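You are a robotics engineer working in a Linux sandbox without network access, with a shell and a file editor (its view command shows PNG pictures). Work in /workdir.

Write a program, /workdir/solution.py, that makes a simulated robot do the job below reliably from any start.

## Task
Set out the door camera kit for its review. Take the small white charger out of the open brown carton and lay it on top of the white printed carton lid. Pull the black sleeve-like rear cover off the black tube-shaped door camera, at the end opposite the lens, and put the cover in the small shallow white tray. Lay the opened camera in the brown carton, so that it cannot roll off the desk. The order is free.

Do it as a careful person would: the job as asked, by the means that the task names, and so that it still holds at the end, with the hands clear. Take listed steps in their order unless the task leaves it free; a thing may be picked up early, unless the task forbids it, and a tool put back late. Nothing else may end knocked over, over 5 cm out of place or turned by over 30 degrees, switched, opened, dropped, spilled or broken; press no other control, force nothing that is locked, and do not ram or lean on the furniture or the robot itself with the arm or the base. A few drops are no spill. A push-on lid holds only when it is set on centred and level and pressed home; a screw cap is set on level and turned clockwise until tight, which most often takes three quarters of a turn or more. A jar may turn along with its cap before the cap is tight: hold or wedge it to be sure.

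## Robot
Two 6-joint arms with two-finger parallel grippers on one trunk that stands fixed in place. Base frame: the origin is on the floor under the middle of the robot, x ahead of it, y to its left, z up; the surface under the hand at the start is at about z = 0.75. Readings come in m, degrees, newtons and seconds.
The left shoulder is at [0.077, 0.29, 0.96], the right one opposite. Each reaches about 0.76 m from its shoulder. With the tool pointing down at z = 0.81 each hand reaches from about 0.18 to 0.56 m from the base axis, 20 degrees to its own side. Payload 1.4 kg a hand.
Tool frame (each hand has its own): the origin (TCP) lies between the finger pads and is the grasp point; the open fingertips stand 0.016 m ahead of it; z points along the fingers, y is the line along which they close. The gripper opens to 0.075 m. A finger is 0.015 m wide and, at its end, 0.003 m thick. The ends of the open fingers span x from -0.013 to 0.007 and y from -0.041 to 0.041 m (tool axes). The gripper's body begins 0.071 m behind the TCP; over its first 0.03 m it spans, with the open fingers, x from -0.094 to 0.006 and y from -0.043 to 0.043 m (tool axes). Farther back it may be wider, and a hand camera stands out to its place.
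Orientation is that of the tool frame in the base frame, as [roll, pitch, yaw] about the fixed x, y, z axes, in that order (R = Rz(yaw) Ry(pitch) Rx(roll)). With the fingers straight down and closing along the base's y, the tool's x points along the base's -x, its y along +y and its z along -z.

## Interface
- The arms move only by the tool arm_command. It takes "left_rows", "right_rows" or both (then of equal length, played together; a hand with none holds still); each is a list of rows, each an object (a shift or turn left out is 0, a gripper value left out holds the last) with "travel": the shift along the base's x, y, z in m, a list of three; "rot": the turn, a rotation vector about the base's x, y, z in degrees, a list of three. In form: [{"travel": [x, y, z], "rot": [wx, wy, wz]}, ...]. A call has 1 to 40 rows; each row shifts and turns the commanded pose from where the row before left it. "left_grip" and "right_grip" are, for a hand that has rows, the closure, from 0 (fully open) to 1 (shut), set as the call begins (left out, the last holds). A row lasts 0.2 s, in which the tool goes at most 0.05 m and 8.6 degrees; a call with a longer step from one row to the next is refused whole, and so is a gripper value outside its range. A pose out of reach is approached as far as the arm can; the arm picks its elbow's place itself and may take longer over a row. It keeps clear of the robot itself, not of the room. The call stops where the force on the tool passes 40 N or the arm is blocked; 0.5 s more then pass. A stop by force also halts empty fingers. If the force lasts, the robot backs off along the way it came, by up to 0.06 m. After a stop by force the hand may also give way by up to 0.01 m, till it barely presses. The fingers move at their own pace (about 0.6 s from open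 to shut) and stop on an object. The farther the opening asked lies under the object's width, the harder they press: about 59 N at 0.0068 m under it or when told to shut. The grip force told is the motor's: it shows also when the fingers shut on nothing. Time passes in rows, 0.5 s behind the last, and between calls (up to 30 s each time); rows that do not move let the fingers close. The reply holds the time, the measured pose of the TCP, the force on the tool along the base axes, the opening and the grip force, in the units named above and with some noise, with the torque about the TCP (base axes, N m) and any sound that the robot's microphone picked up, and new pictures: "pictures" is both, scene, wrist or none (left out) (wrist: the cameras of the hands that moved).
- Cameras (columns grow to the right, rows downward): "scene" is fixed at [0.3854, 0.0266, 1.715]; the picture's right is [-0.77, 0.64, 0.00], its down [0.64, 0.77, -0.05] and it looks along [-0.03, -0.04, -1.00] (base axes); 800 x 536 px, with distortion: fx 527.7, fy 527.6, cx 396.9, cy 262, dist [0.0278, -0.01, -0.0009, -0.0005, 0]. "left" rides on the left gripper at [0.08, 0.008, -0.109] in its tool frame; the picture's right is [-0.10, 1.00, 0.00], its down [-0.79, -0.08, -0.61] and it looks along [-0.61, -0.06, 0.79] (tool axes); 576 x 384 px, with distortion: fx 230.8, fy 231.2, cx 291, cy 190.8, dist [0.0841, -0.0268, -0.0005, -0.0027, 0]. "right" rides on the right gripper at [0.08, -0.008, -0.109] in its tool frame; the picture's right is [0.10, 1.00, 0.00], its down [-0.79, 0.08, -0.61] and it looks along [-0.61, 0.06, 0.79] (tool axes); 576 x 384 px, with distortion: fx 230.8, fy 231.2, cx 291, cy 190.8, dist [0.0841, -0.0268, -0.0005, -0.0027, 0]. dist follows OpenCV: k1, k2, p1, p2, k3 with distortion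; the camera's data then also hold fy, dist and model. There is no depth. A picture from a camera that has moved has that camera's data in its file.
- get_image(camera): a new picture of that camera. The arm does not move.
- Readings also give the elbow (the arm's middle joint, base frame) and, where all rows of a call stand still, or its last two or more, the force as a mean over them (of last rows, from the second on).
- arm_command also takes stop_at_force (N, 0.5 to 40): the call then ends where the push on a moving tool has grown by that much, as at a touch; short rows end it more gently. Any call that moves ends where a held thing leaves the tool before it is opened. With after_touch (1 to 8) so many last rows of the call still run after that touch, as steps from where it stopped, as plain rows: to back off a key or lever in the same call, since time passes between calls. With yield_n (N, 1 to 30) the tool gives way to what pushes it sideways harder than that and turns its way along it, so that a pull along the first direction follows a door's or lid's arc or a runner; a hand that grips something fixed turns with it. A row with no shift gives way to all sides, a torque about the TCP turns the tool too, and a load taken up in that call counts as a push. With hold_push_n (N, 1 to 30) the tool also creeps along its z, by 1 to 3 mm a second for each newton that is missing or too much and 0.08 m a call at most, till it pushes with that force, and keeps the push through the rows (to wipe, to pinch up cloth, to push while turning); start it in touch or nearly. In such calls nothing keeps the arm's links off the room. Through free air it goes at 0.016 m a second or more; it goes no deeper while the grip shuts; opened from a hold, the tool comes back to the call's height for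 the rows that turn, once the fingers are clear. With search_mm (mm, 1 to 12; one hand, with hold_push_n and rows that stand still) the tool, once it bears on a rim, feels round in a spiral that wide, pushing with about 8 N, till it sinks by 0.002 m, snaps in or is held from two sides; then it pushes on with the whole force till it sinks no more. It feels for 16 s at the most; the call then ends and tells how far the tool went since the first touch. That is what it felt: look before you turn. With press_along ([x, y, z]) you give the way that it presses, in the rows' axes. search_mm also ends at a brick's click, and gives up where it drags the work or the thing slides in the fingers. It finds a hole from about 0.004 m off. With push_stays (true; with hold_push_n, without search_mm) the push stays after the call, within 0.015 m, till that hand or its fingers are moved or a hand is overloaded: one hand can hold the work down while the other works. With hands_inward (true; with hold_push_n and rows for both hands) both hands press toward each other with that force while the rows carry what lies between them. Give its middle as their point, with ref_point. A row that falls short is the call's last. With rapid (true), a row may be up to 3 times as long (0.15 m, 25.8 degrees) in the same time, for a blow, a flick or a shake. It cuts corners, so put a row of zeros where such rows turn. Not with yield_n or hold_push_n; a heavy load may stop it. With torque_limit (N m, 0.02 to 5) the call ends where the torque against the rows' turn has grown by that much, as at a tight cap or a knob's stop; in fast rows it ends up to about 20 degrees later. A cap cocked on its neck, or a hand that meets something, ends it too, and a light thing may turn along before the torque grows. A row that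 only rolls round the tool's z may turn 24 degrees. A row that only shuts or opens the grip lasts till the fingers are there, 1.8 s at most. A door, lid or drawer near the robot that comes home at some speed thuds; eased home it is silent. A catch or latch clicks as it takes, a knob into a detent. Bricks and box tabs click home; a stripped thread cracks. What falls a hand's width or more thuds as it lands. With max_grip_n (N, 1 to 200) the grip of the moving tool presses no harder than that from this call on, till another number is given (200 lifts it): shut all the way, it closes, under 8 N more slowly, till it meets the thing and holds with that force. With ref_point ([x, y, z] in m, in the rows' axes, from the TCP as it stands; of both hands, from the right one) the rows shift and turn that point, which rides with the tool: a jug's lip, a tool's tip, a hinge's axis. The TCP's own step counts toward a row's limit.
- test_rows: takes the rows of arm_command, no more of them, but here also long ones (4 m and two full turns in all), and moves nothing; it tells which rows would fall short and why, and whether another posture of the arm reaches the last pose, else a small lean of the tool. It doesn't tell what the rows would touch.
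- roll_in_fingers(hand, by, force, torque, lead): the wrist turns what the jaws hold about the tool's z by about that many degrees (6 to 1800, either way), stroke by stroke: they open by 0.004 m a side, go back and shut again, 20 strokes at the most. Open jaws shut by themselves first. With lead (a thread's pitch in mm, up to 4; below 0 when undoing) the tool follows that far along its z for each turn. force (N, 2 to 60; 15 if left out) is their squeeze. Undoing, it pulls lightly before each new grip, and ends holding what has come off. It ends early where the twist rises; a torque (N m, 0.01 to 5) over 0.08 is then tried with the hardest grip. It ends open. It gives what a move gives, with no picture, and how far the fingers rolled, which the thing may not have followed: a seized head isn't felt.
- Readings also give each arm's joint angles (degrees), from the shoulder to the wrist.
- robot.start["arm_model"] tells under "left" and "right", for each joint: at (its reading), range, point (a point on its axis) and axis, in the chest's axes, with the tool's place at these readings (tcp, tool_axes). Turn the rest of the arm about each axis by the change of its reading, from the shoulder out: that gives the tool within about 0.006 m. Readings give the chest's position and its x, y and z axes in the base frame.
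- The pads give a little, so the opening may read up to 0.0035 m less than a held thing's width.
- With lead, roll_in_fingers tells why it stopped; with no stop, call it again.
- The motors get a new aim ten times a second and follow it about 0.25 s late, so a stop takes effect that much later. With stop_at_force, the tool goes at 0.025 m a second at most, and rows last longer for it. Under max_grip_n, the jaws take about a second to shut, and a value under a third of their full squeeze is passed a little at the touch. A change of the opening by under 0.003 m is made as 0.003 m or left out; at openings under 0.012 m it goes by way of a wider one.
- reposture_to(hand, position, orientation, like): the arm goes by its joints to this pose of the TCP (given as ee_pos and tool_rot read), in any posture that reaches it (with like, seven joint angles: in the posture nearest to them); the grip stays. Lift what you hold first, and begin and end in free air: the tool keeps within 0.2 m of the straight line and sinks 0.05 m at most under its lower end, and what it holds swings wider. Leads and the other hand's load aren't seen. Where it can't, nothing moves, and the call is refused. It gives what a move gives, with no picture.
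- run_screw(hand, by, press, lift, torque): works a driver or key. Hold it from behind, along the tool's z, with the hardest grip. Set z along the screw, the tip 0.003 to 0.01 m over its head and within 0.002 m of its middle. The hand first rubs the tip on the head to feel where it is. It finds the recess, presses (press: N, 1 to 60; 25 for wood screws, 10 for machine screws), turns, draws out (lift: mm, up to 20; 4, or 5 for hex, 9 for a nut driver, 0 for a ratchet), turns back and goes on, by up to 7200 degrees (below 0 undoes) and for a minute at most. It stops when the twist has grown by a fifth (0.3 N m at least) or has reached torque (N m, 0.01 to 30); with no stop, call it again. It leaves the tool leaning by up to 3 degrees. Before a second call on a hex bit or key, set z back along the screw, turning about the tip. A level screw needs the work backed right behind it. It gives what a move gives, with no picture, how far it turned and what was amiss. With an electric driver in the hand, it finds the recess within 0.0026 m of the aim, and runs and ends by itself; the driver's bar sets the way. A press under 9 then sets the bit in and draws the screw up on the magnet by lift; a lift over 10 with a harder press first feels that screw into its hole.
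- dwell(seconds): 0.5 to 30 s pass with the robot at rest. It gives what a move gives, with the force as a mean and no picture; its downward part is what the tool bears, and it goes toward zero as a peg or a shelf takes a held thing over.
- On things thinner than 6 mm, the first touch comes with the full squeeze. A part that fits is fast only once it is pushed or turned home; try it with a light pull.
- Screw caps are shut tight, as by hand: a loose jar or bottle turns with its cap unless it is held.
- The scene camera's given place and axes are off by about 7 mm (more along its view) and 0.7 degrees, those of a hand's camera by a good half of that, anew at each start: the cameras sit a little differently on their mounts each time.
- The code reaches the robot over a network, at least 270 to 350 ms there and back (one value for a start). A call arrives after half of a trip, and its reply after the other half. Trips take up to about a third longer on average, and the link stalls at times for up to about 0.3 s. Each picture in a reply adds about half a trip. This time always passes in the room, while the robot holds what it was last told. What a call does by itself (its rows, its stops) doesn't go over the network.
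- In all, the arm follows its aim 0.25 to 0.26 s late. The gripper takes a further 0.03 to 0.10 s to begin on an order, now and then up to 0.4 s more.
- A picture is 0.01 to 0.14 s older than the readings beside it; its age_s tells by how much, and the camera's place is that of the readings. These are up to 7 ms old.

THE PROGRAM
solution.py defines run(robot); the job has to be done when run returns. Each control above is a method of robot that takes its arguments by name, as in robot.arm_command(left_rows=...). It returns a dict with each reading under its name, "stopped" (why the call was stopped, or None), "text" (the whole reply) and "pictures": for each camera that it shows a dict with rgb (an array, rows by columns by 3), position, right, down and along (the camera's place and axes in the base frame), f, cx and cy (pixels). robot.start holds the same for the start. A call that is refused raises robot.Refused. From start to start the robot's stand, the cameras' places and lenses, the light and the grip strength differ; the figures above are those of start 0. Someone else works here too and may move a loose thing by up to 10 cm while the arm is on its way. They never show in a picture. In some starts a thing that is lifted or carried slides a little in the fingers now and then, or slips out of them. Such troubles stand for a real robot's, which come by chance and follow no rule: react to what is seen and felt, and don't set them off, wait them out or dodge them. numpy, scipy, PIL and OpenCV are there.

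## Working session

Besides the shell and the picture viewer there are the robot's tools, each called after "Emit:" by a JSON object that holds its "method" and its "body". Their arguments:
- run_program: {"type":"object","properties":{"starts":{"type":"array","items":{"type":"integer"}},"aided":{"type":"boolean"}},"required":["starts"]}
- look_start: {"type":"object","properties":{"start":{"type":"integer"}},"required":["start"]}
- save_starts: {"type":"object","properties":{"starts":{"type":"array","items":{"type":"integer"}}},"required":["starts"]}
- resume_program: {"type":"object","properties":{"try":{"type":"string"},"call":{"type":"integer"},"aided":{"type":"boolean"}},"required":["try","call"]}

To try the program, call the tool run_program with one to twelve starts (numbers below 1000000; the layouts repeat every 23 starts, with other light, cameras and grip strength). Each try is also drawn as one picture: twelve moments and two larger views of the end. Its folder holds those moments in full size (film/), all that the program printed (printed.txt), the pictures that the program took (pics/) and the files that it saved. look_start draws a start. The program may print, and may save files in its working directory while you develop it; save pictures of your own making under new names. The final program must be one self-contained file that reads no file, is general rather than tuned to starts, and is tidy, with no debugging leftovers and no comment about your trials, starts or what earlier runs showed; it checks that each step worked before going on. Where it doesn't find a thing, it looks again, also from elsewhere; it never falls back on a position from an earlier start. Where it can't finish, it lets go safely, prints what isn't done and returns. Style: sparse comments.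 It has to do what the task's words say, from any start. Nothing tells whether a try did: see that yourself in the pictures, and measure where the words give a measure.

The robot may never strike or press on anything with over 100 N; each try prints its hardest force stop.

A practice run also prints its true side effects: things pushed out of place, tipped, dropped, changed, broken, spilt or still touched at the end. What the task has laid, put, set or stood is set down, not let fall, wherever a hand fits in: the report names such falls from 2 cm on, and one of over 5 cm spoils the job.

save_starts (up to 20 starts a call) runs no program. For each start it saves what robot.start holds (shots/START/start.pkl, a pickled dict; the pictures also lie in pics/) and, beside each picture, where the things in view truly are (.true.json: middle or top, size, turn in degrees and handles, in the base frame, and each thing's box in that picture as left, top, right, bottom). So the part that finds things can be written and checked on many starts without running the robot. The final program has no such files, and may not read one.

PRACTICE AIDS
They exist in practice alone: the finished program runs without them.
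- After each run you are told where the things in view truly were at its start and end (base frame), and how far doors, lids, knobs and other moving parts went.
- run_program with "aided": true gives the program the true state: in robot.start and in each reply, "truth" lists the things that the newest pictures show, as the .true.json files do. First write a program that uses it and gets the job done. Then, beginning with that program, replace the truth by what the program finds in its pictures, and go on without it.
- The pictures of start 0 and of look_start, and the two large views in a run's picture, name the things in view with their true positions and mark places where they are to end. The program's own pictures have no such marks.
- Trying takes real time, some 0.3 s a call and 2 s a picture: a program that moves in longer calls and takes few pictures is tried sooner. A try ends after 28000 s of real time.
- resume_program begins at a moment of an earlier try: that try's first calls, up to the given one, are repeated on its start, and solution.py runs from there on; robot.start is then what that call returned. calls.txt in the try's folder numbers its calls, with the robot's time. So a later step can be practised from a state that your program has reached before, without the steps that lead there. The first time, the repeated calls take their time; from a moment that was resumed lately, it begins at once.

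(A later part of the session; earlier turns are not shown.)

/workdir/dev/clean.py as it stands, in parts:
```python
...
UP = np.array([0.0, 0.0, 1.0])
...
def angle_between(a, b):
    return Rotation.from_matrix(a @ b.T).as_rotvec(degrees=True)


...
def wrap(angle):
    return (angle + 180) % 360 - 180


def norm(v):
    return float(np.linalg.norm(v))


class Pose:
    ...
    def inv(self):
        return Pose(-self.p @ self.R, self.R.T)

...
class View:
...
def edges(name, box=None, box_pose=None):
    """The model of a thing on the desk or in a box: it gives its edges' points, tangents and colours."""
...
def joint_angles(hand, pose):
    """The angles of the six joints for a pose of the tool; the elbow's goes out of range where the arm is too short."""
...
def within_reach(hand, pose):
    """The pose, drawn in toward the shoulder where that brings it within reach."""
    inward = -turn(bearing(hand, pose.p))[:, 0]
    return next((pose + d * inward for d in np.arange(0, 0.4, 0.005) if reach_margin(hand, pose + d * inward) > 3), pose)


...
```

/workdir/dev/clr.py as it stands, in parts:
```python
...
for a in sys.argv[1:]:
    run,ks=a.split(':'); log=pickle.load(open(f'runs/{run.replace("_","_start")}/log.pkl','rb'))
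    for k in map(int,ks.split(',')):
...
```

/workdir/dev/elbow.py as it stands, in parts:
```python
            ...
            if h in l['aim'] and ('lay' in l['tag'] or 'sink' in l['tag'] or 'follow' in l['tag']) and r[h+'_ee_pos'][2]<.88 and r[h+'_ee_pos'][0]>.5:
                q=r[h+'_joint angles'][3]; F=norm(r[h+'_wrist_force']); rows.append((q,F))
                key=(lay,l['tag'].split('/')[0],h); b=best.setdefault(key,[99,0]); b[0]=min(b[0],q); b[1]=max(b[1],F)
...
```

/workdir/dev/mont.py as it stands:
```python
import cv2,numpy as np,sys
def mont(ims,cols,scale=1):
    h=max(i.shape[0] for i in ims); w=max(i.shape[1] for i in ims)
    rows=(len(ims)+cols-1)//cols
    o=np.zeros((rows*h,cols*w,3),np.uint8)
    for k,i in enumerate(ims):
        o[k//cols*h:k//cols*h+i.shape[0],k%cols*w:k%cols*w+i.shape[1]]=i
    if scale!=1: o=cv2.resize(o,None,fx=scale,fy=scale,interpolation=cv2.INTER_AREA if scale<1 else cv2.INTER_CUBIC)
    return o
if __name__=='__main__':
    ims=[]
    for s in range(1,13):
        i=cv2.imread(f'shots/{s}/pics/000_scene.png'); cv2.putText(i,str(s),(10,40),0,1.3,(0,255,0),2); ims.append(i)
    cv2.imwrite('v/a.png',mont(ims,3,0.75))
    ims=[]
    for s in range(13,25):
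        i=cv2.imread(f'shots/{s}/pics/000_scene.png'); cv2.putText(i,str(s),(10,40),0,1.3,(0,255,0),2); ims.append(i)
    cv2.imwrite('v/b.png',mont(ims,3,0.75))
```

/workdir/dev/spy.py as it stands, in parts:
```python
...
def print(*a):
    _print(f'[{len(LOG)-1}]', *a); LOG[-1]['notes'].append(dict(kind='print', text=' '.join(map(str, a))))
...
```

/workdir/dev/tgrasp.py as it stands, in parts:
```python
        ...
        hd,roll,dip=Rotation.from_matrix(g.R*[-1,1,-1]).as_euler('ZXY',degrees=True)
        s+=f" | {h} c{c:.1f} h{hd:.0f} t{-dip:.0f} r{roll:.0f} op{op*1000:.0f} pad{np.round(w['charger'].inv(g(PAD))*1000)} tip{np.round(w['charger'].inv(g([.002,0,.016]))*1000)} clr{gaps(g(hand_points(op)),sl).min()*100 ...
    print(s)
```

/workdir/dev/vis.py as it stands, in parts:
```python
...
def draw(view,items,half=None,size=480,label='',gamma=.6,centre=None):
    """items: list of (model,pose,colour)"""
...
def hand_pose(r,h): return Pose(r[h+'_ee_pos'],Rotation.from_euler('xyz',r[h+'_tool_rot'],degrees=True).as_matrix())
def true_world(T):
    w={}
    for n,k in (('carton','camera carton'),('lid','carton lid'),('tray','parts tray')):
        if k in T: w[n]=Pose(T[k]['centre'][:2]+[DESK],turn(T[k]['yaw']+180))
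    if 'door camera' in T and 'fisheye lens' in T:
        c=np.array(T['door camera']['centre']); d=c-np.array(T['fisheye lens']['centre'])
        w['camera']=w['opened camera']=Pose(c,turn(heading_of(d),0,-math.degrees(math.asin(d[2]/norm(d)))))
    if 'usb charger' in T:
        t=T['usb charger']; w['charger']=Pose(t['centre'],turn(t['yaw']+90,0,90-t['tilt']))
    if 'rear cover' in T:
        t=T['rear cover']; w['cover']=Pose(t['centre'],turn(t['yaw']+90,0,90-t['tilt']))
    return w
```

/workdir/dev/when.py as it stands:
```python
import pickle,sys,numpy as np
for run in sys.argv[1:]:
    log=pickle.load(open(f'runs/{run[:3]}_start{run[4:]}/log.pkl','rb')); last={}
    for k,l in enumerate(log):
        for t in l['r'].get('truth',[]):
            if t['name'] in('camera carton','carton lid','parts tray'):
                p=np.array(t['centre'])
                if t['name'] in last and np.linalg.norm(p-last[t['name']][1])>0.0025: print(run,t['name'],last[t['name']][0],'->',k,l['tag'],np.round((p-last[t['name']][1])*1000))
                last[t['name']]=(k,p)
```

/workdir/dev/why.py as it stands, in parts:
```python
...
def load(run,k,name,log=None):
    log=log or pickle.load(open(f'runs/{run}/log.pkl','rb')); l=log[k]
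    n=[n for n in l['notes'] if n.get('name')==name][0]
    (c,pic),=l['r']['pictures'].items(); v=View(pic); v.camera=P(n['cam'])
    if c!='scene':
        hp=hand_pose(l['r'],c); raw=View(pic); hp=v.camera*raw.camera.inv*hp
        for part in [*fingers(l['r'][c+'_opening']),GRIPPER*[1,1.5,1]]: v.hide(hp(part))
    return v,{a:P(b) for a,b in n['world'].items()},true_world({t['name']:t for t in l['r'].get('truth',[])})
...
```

```bash
cd /workdir && export OMP_NUM_THREADS=1 && cat dev/lv.py; python3 dev/lv.py 029_start3 12 24; python3 dev/when.py 029_47 029_63 029_61 029_62 029_60
```

```text
"""lv.py RUN [from to] : text trace + montage of pictures with fits"""
from vis import *
from mont import mont
import sys,pickle
np.set_printoptions(precision=3,suppress=True,linewidth=200)
def P(t): return None if t is None else Pose(*t)
def overlay(l,c,k,scale=1):
    pic=l['r']['pictures'][c]; v=View(pic)
    im=np.ascontiguousarray((255*(pic['rgb'][:,:,::-1]/255.)**.65).astype(np.uint8)); im=cv2.resize(im,None,fx=2,fy=2,interpolation=cv2.INTER_CUBIC)
    for n in l['notes']:
        if n['kind']=='print' or n['pose'] is None: continue
        v.camera=P(n['cam']); p=P(n['pose'])
        if n['kind']=='fit':
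            w={a:P(b) for a,b in n['world'].items()}; b=None if n['name'] in BOXES else box_under(p.p,w)
            pts=edges(n['name'],b,w.get(b))(p,v.camera.p,0.004)[0]
        elif n['kind']=='track': pts=n['pts']
        else: pts=p.p[None]
        q=v.project(pts)*2+.5
        for u in q:
            if np.abs(u).max()<5000: cv2.circle(im,(int(u[0]*16),int(u[1]*16)),22,(0,255,0),-1,cv2.LINE_AA,4)
        cv2.putText(im,f"{n['score']:.2f}",(int(q[:,0].max()),int(q[:,1].mean())),0,0.9,(0,0,255),2)
    if c=='scene': im=im[230:1000,0:1152]
    im=cv2.resize(im,(576,384),interpolation=cv2.INTER_AREA)
    cv2.putText(im,f"{k} {l['tag'].replace('look_closely','lc')[:46]}",(5,372),0,0.6,(0,255,255),2)
    return im
if __name__=='__main__':
    log=pickle.load(open(f'runs/{sys.argv[1]}/log.pkl','rb'))
    a,b=(int(sys.argv[2]),int(sys.argv[3])) if len(sys.argv)>3 else (1,9999)
    verbose='-v' in sys.argv; ims=[]
    for k,l in list(enumerate(log))[a:b]:
        r=l['r']; T={t['name']:t for t in r.get('truth',[])}; w=true_world(T); s=''
        for n in l['notes']:
            if n['kind']=='print': s+=' !!'+n['text']; continue
            s+=f" |{n.get('name',n['kind'])[:6]} {n['score']:.2f}"
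            nm=n.get('name') or ('cover' if 'pull' in l['tag'] else 'charger' if n['kind']=='onlid' else GOALS[l['tag'].split('/')[0][9:]] if 'line_up' in l['tag'] else l['tag'].split('/')[0].split(':')[-1])
            if n['pose'] is not None and nm in w: s+=' d'+str(np.round((n['pose'][0]-w[nm].p)*1000).astype(int)).replace('  ',' ')+f' h{wrap(P(n["pose"]).heading-w[nm].heading):.0f}'
            elif n['pose'] is not None: s+=' '+str(n['pose'][0])
        if verbose and 'left_ee_pos' in r:
            for h in HANDS:
                if norm(l['aim'][h][0]-log[k-1].get('aim',l['aim'])[h][0])>1e-6 or h+'_grip' in l['kw']: s=f" {h[0]}{np.array(r[h+'_ee_pos'])} lag{np.round((r[h+'_ee_pos']-l['aim'][h][0])*1000).astype(int)} o{r[h+'_opening']*1000:.1f} F{np.round(r[h+'_wrist_force']).astype(int)}"+s
        s+=' '+(r.get('stopped') or '')+' '+r.get('heard','')
        if s.strip(): print(k,l['tag'].replace('look_closely','lc').replace('put_down','pd'),s)
        for c in r.get('pictures',{}): ims.append(overlay(l,c,k))
    if ims:
        cols=min(len(ims),3 if len(ims)<=9 else 4 if len(ims)<=16 else 5); cv2.imwrite('v/a.png',mont(ims,cols,min(1,1900/576/cols)))
16 travel  !!Looking again: the left hand did not get where it was sent.  
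17 travel  !!Looking again: the arm was stopped: stopped in row 1 (left hand): the force on the tool passed its limit at 40 N (the readings are from after the stop); the commanded pose is now the measured one. stopped in row 1 (left hand): the force on the tool passed its limit at 40 N (the readings are from after the stop); the commanded pose is now the measured one 
18 travel  !!Looking again: the arm was stopped: stopped in row 6 (left hand): the force on the tool passed its limit at 40 N (the readings are from after the stop); the commanded pose is now the measured one. stopped in row 6 (left hand): the force on the tool passed its limit at 40 N (the readings are from after the stop); the commanded pose is now the measured one 
19 travel  !!Looking again: the arm was stopped: stopped in row 6 (left hand): the force on the tool passed its limit at 40 N (the readings are from after the stop); the commanded pose is now the measured one. stopped in row 6 (left hand): the force on the tool passed its limit at 40 N (the readings are from after the stop); the commanded pose is now the measured one 
20 travel  !!Looking again: the arm was stopped: stopped in row 4 (left hand): the force on the tool passed its limit at 40 N (the readings are from after the stop); the commanded pose is now the measured one. stopped in row 4 (left hand): the force on the tool passed its limit at 40 N (the readings are from after the stop); the commanded pose is now the measured one 
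22 pd:charger/survey/view  |lid 0.96 d[1 7 0] h-0  
029_47 camera carton 15 -> 16  [3. 4. 0.]
029_47 camera carton 35 -> 36 pick:charger/travel [ 77. -29.   0.]
029_63 camera carton 12 -> 13 travel [-3.  1.  0.]
029_63 camera carton 13 -> 14  [-9. 10.  0.]
029_63 camera carton 26 -> 27 pick:charger/sink/settle [-9.  0.  0.]
029_63 camera carton 43 -> 44 pick:charger/sink/settle [-14.  -2.   0.]
029_63 camera carton 47 -> 48 travel [-4.  3.  0.]
029_63 camera carton 56 -> 57 pick:charger/settle [ 7. -5.  9.]
029_63 camera carton 58 -> 59 survey/stand_by [-4.  3. -9.]
029_63 camera carton 67 -> 68 pick:charger/sink/settle [ 5. -3.  0.]
029_63 camera carton 68 -> 69 pick:charger/sink/settle [ 4. -1.  0.]
029_63 camera carton 75 -> 76 survey/stand_by [-15.   4.   0.]
029_63 camera carton 84 -> 85 pick:charger/sink/settle [ 0. -4.  0.]
029_63 camera carton 88 -> 89 pick:charger/grip [-2.  2.  0.]
029_63 camera carton 89 -> 90 travel [-6. -2.  0.]
029_63 camera carton 90 -> 91  [ 2. -2.  0.]
029_63 camera carton 100 -> 101 pick:charger/sink/settle [-3.  2.  0.]
029_63 camera carton 102 -> 103 travel [-3.  4.  0.]
029_63 camera carton 118 -> 119 put_down:charger/line_up/confirm/inspect:lid/travel [-4.  4.  0.]
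029_61 camera carton 86 -> 87 survey/stand_by [-6.  2.  0.]
029_61 camera carton 99 -> 100 survey/stand_by [-18.   6.   0.]
029_61 camera carton 112 -> 113 pick:charger/grip [4. 1. 0.]
029_61 camera carton 113 -> 114 pick:charger/grip [-1.  4.  0.]
029_61 camera carton 114 -> 115 survey/stand_by [-15.   3.   0.]
029_61 camera carton 127 -> 128 pick:charger/grip [ 0. -3.  0.]
029_61 camera carton 128 -> 129 pick:charger/grip [-8.  5.  0.]
029_61 camera carton 158 -> 159 pick:charger [-3.  1.  0.]
029_61 camera carton 163 -> 164 survey/stand_by [-9.  4.  0.]
029_61 camera carton 177 -> 178 pick:charger [-5.  2.  0.]
029_61 camera carton 182 -> 183 survey/stand_by [-10.   3.   0.]
029_61 camera carton 203 -> 204 survey/stand_by [-8.  3.  0.]
029_61 camera carton 217 -> 218 pick:charger [-4.  2.  0.]
029_61 camera carton 219 -> 220 pick:charger/sink/settle [4. 0. 0.]
029_61 camera carton 222 -> 223 survey/stand_by [-6.  0.  0.]
029_61 camera carton 236 -> 237 pick:charger [-3.  2.  0.]
029_61 camera carton 254 -> 255 pick:charger [-6.  3.  0.]
029_61 camera carton 259 -> 260 survey/stand_by [-12.   5.   0.]
029_62 camera carton 13 -> 14  [10. 10.  0.]
029_62 camera carton 122 -> 123 pick:charger [ 3. -3.  0.]
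029_62 camera carton 125 -> 126 survey/stand_by [-5.  0.  0.]
029_60 camera carton 15 -> 16  [6. 6. 0.]
029_60 camera carton 53 -> 54 pick:charger/sink/settle [7. 5. 0.]
029_60 camera carton 54 -> 55 pick:charger/sink/settle [4. 3. 0.]
```

View /workdir/runs/029_start3/film.png

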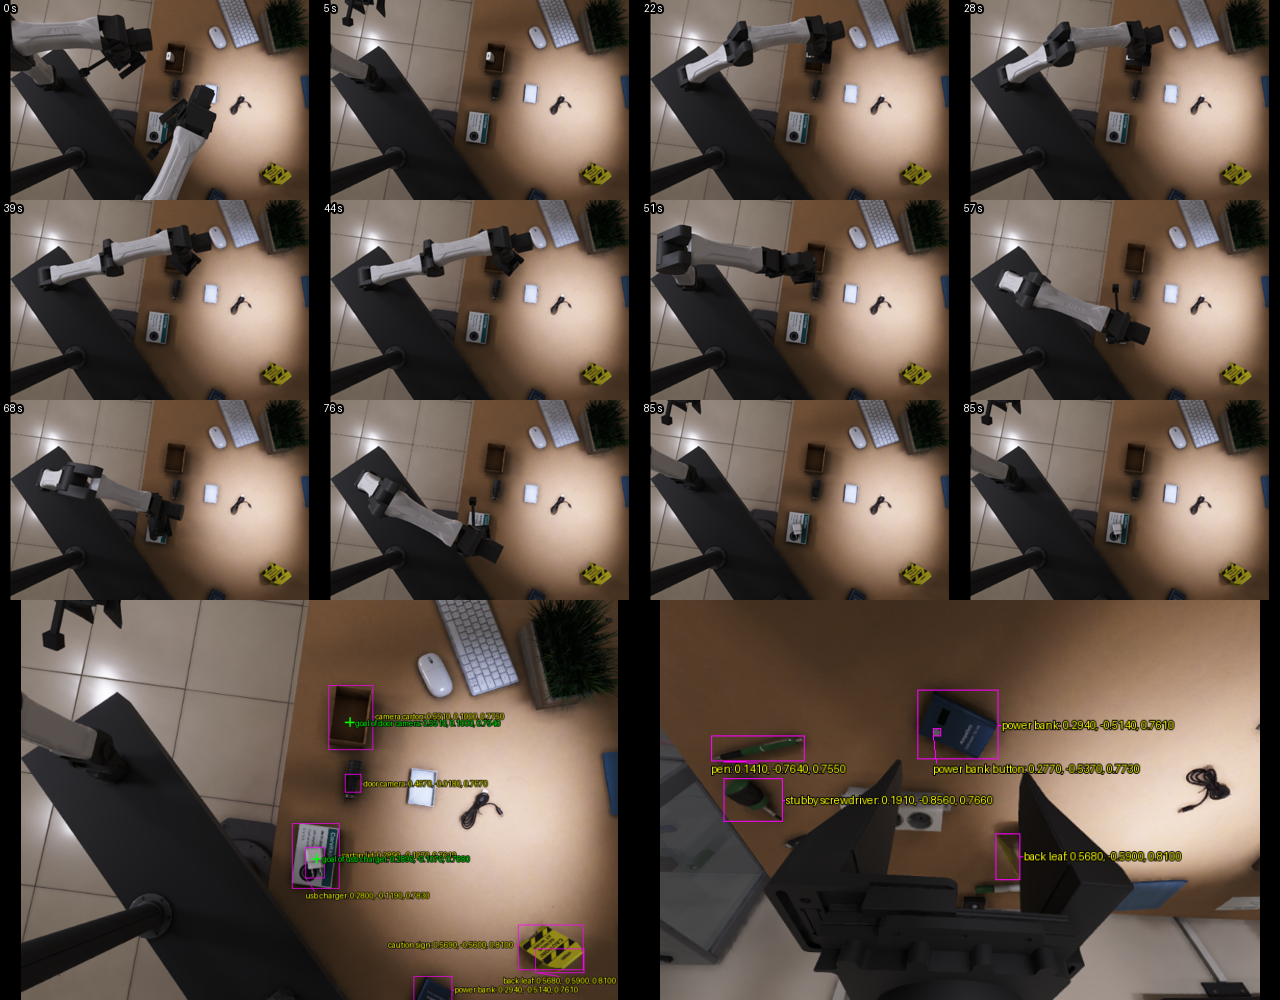

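```bash
cd /workdir && export OMP_NUM_THREADS=1 && cat > dev/lift.py <<'E'
from vis import *
import pickle,sys
np.set_printoptions(precision=3,suppress=True,linewidth=200)
def P(t): return None if t is None else Pose(*t)
for a in sys.argv[1:]:
    run,ks=a.split(':'); log=pickle.load(open(f'runs/{run.replace("_","_start")}/log.pkl','rb'))
    for k in map(int,ks.split(',')):
        l=log[k]; r=l['r']; h='left'; p=hand_pose(r,h); aim=P(l['aim'][h])
        hd,roll,dip=Rotation.from_matrix(p.R*[-1,1,-1]).as_euler('ZXY',degrees=True)
        s=' '.join(str(round(norm(within_reach(h,aim+z*UP).p-aim.p-z*UP)*1000)) for z in np.arange(0,.15,.02))
        print(run,k,l['tag'][-25:],p.p,f'h{hd:.0f} t{-dip:.0f} r{roll:.0f}','aim-now',np.round((aim.p-p.p)*1000),'q',np.round(r[h+'_joint angles']),'F',np.round(r[h+'_wrist_force']),'pull-in',s)
E
python3 dev/lift.py 029_3:14,15,16,17,18 029_63:12,47,75,89,102,118 029_61:86,99,114,163,259 025_66:12 029_62:12,125
```

```text
029_3 14 pick:charger/grip [0.534 0.11  0.792] h-45 t15 r0 aim-now [ 1.  0. -1.] q [ 22.  60.   0.  57.  50.  84. -22.] F [-6.  2.  1.] pull-in 0 0 0 0 0 0 0 10
029_3 15 travel [0.541 0.053 0.887] h-81 t18 r5 aim-now [-23.  10.  -3.] q [ 27.  64.   0.  26.  74.  78. -53.] F [-14.   5.  -5.] pull-in 0 10 20 35 50 70 95 125
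029_3 16 travel [0.543 0.049 0.889] h-81 t19 r5 aim-now [-25.  13.  -4.] q [ 28.  65.   0.  25.  75.  78. -53.] F [-11.   5.  -7.] pull-in 0 10 20 35 50 70 95 125
029_3 17 travel [0.546 0.048 0.859] h-81 t18 r4 aim-now [-17.  69.  25.] q [ 27.  68.   0.  26.  72.  78. -53.] F [ 5. -3. -0.] pull-in 0 0 0 0 5 20 35 55
029_3 18 travel [0.546 0.05  0.872] h-81 t18 r5 aim-now [ 5. 38. 11.] q [ 27.  65.   0.  28.  71.  78. -53.] F [12. -6. -0.] pull-in 0 10 15 30 45 60 80 110
029_63 12 pick:charger/grip [0.568 0.226 0.789] h-41 t15 r-0 aim-now [-2.  2. -5.] q [  8.  61.   0.  55.  51.  82. -31.] F [ 4. -1.  2.] pull-in 0 0 0 0 0 0 0 10
029_63 47 pick:charger/grip [0.526 0.216 0.771] h-19 t4 r-0 aim-now [1. 3. 1.] q [11. 63.  0. 56. 57. 89. -8.] F [-5.  1.  0.] pull-in 0 0 0 0 0 0 0 10
029_63 75 pick:charger/sink/settle [0.537 0.188 0.774] h17 t11 r-13 aim-now [-15.   7. -25.] q [ 8. 54.  0. 74. 37. 82. 27.] F [ 1. -0.  7.] pull-in 0 0 0 0 0 0 0 0
029_63 89 pick:charger/grip [0.516 0.186 0.774] h16 t10 r-13 aim-now [ -4.   3. -13.] q [ 9. 50.  0. 80. 35. 83. 28.] F [-5.  2.  5.] pull-in 0 0 0 0 0 0 0 0
029_63 102 pick:charger/grip [0.536 0.23  0.774] h-88 t15 r-6 aim-now [-5.  4. -5.] q [  8.  64.   0.  53.  67.  74. -80.] F [-3. -1.  1.] pull-in 0 0 0 0 0 5 20 35
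029_63 118 pick:charger/grip [0.532 0.244 0.777] h-5 t5 r6 aim-now [ -6.   2. -11.] q [ 9. 63.  0. 54. 58. 96.  4.] F [-4.  0.  4.] pull-in 0 0 0 0 0 0 0 10
029_61 86 pick:charger/follow/view [0.609 0.208 0.788] h59 t40 r-0 aim-now [-0. -2. -4.] q [ 17.  70.   0.  41.  57. 128.  72.] F [-5.  3.  1.] pull-in 0 0 0 0 5 15 20 30
029_61 99 pick:charger/sink/settle [0.611 0.214 0.794] h63 t5 r-15 aim-now [-12.   7. -34.] q [ 4. 64.  0. 50. 50. 89. 68.] F [-5. -1.  9.] pull-in 0 0 0 0 0 0 0 5
029_61 114 pick:charger/grip [0.602 0.217 0.768] h55 t21 r-3 aim-now [-14.   3. -26.] q [ 10.  70.   0.  42.  56. 108.  63.] F [ 1. -1.  5.] pull-in 0 0 0 0 0 5 10 15
029_61 163 pick:charger/sink/settle [0.578 0.238 0.767] h53 t16 r-0 aim-now [ -5.  -5. -29.] q [  7.  66.   0.  50.  56. 103.  59.] F [ 0. -1.  8.] pull-in 0 0 0 0 0 0 0 5
029_61 259 pick:charger/sink/settle [0.529 0.259 0.767] h55 t5 r6 aim-now [  0.  -8. -35.] q [ 3. 65.  0. 54. 64. 98. 58.] F [-1.  1. 11.] pull-in 0 0 0 0 0 0 0 10
025_66 12 pick:charger/grip [0.565 0.228 0.792] h-44 t10 r-0 aim-now [-1.  1. -7.] q [  9.  66.   0.  44.  62.  84. -34.] F [10. -2.  3.] pull-in 0 0 0 0 5 10 20 30
029_62 12 pick:charger/grip [0.534 0.186 0.79 ] h-47 t10 r0 aim-now [-2.  0. -6.] q [ 14.  58.   0.  60.  53.  84. -32.] F [ 1. -1.  0.] pull-in 0 0 0 0 0 0 0 5
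029_62 125 pick:charger/sink/settle [0.499 0.139 0.812] h40 t16 r-1 aim-now [-15.   4. -48.] q [ 20.  47.   0.  76.  48. 103.  60.] F [-0.  1. 18.] pull-in 0 0 0 0 0 0 0 0
```

```bash
cd /workdir && export OMP_NUM_THREADS=1 && cat > dev/drops.py <<'E'
from vis import *
import pickle,sys,glob
from mont import mont
def P(t): return None if t is None else Pose(*t)
ims=[]
for run in sorted(sum([glob.glob('runs/'+g) for g in sys.argv[1:]],[])):
    log=pickle.load(open(run+'/log.pkl','rb')); T={}; want=False
    for k,l in enumerate(log):
        T.update({t['name']:t for t in l['r'].get('truth',[])})
        if want and l['tag'].endswith('view') and 'inspect' in l['tag']:
            want=False; c=list(l['r']['pictures'])[0]; v=View(l['r']['pictures'][c]); w=true_world(T)
            ns=[n for n in l['notes'] if 'cam' in n]; v.camera=P(ns[-1]['cam'])
            t=T['usb charger']; loc=np.round(w['carton'].inv(t['centre'])*1000).astype(int)
            ims.append(draw(v,[(edges('charger'),P(ns[-1]['pose']) or w['charger'],(0,255,0))],size=320,half=80,label=f"{run[5:].replace('start','')}:{k} {loc} {wrap(t['yaw']+90-w['carton'].heading):.0f} t{t['tilt']}"))
        if any(n['kind']=='print' and ('DROP' in n['text'] or 'slipped' in n['text']) for n in l['notes']): want=True
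cv2.imwrite('v/a.png',mont(ims,6))
E
python3 dev/drops.py '029_*'
```

```text
(no output)
```

View /workdir/v/a.png

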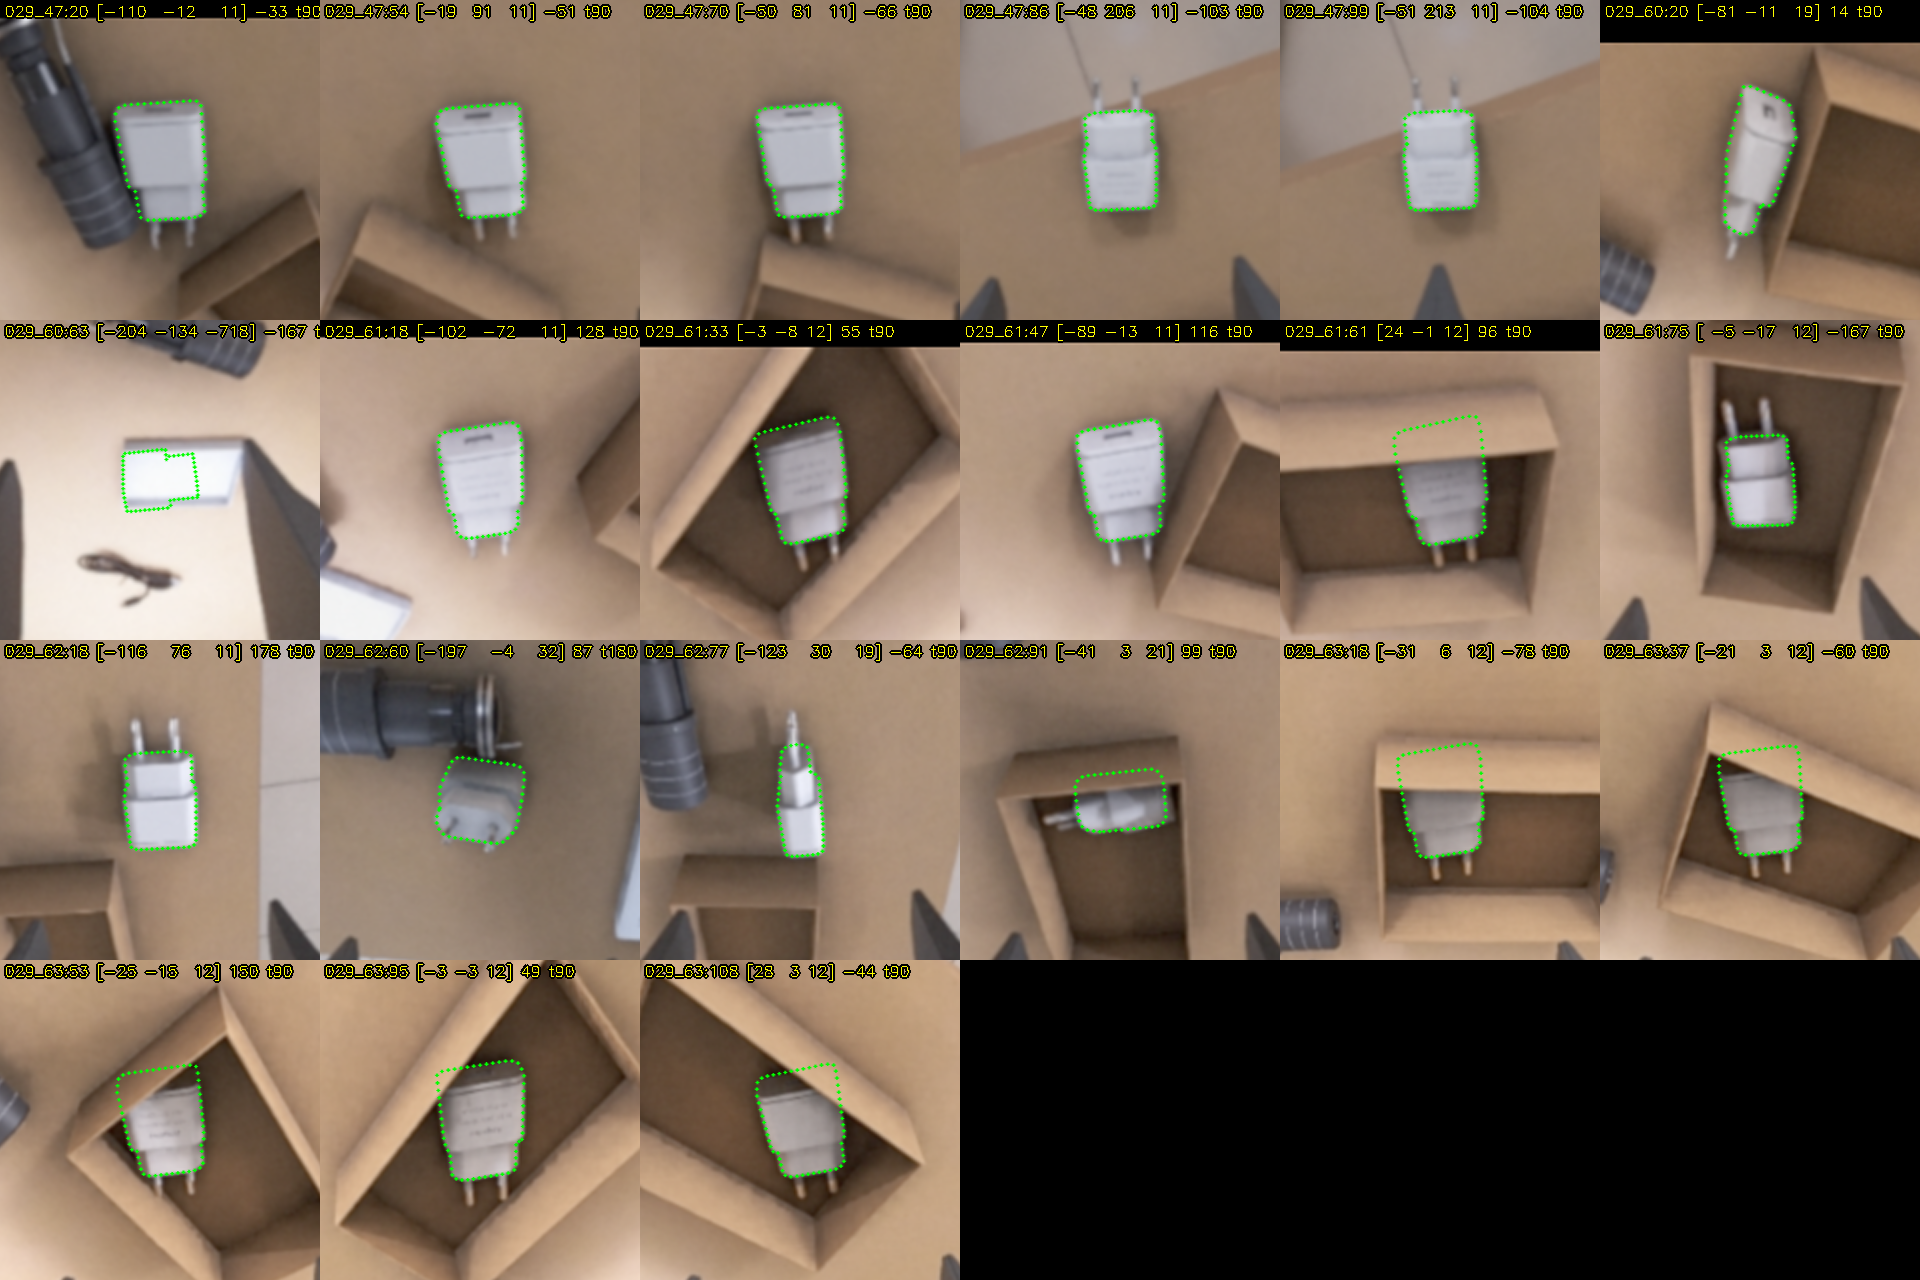

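```bash
cd /workdir && export OMP_NUM_THREADS=1 && python3 - <<'E'
import sys; sys.path.insert(0,'dev')
from vis import *
import pickle
np.set_printoptions(precision=3,suppress=True,linewidth=200)
log=pickle.load(open('runs/029_start3/log.pkl','rb'))
for k in range(13,24):
    l=log[k]; r=l['r']
    if 'left_ee_pos' not in r: continue
    p=hand_pose(r,'left'); a=Pose(*l['aim']['left'])
    print(k,l['tag'][-20:],p.p,a.p,np.round(angle_between(a.R,p.R)),'read',np.round(r['left_joint angles']),'model',np.round(joint_angles('left',p)),'aim',np.round(joint_angles('left',a)),r['left_wrist_force'],r['clock'])
E
sed -n 14,24p runs/029_start3/calls.txt | cut -c1-400
```

```text
13 :charger/sink/settle [0.533 0.109 0.792] [0.535 0.11  0.792] [ 0. -0. -0.] read [ 22.  60.   0.  57.  50.  84. -22.] model [22. 60. 57. 50. 84. 22.] aim [22. 60. 56. 50. 84. 23.] [-7.8, 2.4, -0.2] 32.9
14 pick:charger/grip [0.534 0.11  0.792] [0.535 0.11  0.792] [-0.  0. -0.] read [ 22.  60.   0.  57.  50.  84. -22.] model [22. 60. 57. 50. 84. 22.] aim [22. 60. 56. 50. 84. 23.] [-5.6, 2.3, 0.9] 34.5
15 travel [0.541 0.053 0.887] [0.518 0.063 0.884] [ 3.  6. -0.] read [ 27.  64.   0.  26.  74.  78. -53.] model [27. 65. 26. 74. 78. 53.] aim [27. 66. 24. 82. 78. 53.] [-13.5, 5.4, -4.8] 38.8
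16 travel [0.543 0.049 0.889] [0.518 0.063 0.884] [ 3.  6. -0.] read [ 28.  65.   0.  25.  75.  78. -53.] model [27. 66. 24. 75. 78. 53.] aim [27. 66. 24. 82. 78. 53.] [-11.0, 5.2, -6.6] 41.3
17 travel [0.546 0.048 0.859] [0.53  0.117 0.883] [ 0. -1. 73.] read [ 27.  68.   0.  26.  72.  78. -53.] model [27. 68. 26. 72. 78. 53.] aim [ 23.  50.  54.  59. 100. -13.] [5.2, -2.9, -0.5] 42.2
18 travel [0.546 0.05  0.872] [0.551 0.088 0.884] [  0.   1. -11.] read [ 27.  65.   0.  28.  71.  78. -53.] model [27. 65. 29. 71. 78. 53.] aim [23. 65. 26. 78. 75. 69.] [12.4, -6.2, -0.1] 44.1
19 travel [0.551 0.049 0.89 ] [0.521 0.07  0.884] [ 0.  2. 26.] read [ 27.  65.   0.  25.  72.  79. -49.] model [27. 65. 25. 72. 79. 49.] aim [28. 50. 54. 56. 87. 24.] [9.6, -4.4, -1.6] 46.1
20 travel [0.545 0.055 0.902] [0.545 0.09  0.883] [ 0. -1. 36.] read [ 27.  63.   0.  26.  74.  80. -46.] model [27. 63. 25. 74. 80. 46.] aim [25. 53. 49. 57. 92. 14.] [5.4, -3.2, 0.4] 47.7
21 rger/survey/stand_by [0.406 0.058 0.871] [0.4  0.06 0.86] [-1.  2. -0.] read [ 35.  17.   0. 116.  12.  89.  -5.] model [ 35.  17. 116.  12.  89.   5.] aim [ 34.  17. 117.  10.  87.   5.] [6.3, -3.6, 0.0] 50.8
23 m/inspect:lid/travel [ 0.3   -0.091  0.921] [ 0.296 -0.091  0.906] [ 2.  1. -0.] read [ 60.  42.   0.  59.  71.  81. -60.] model [60. 42. 59. 71. 81. 60.] aim [60. 45. 59. 72. 81. 60.] [-1.5, 3.0, -1.4] 56.0
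14 34.5 s arm_command
15 38.8 s arm_command
16 41.3 s arm_command
17 42.2 s arm_command
18 44.1 s arm_command
19 46.1 s arm_command
20 47.7 s arm_command
21 50.8 s arm_command
22 51.1 s get_image
23 56.0 s arm_command
24 57.0 s arm_command
```

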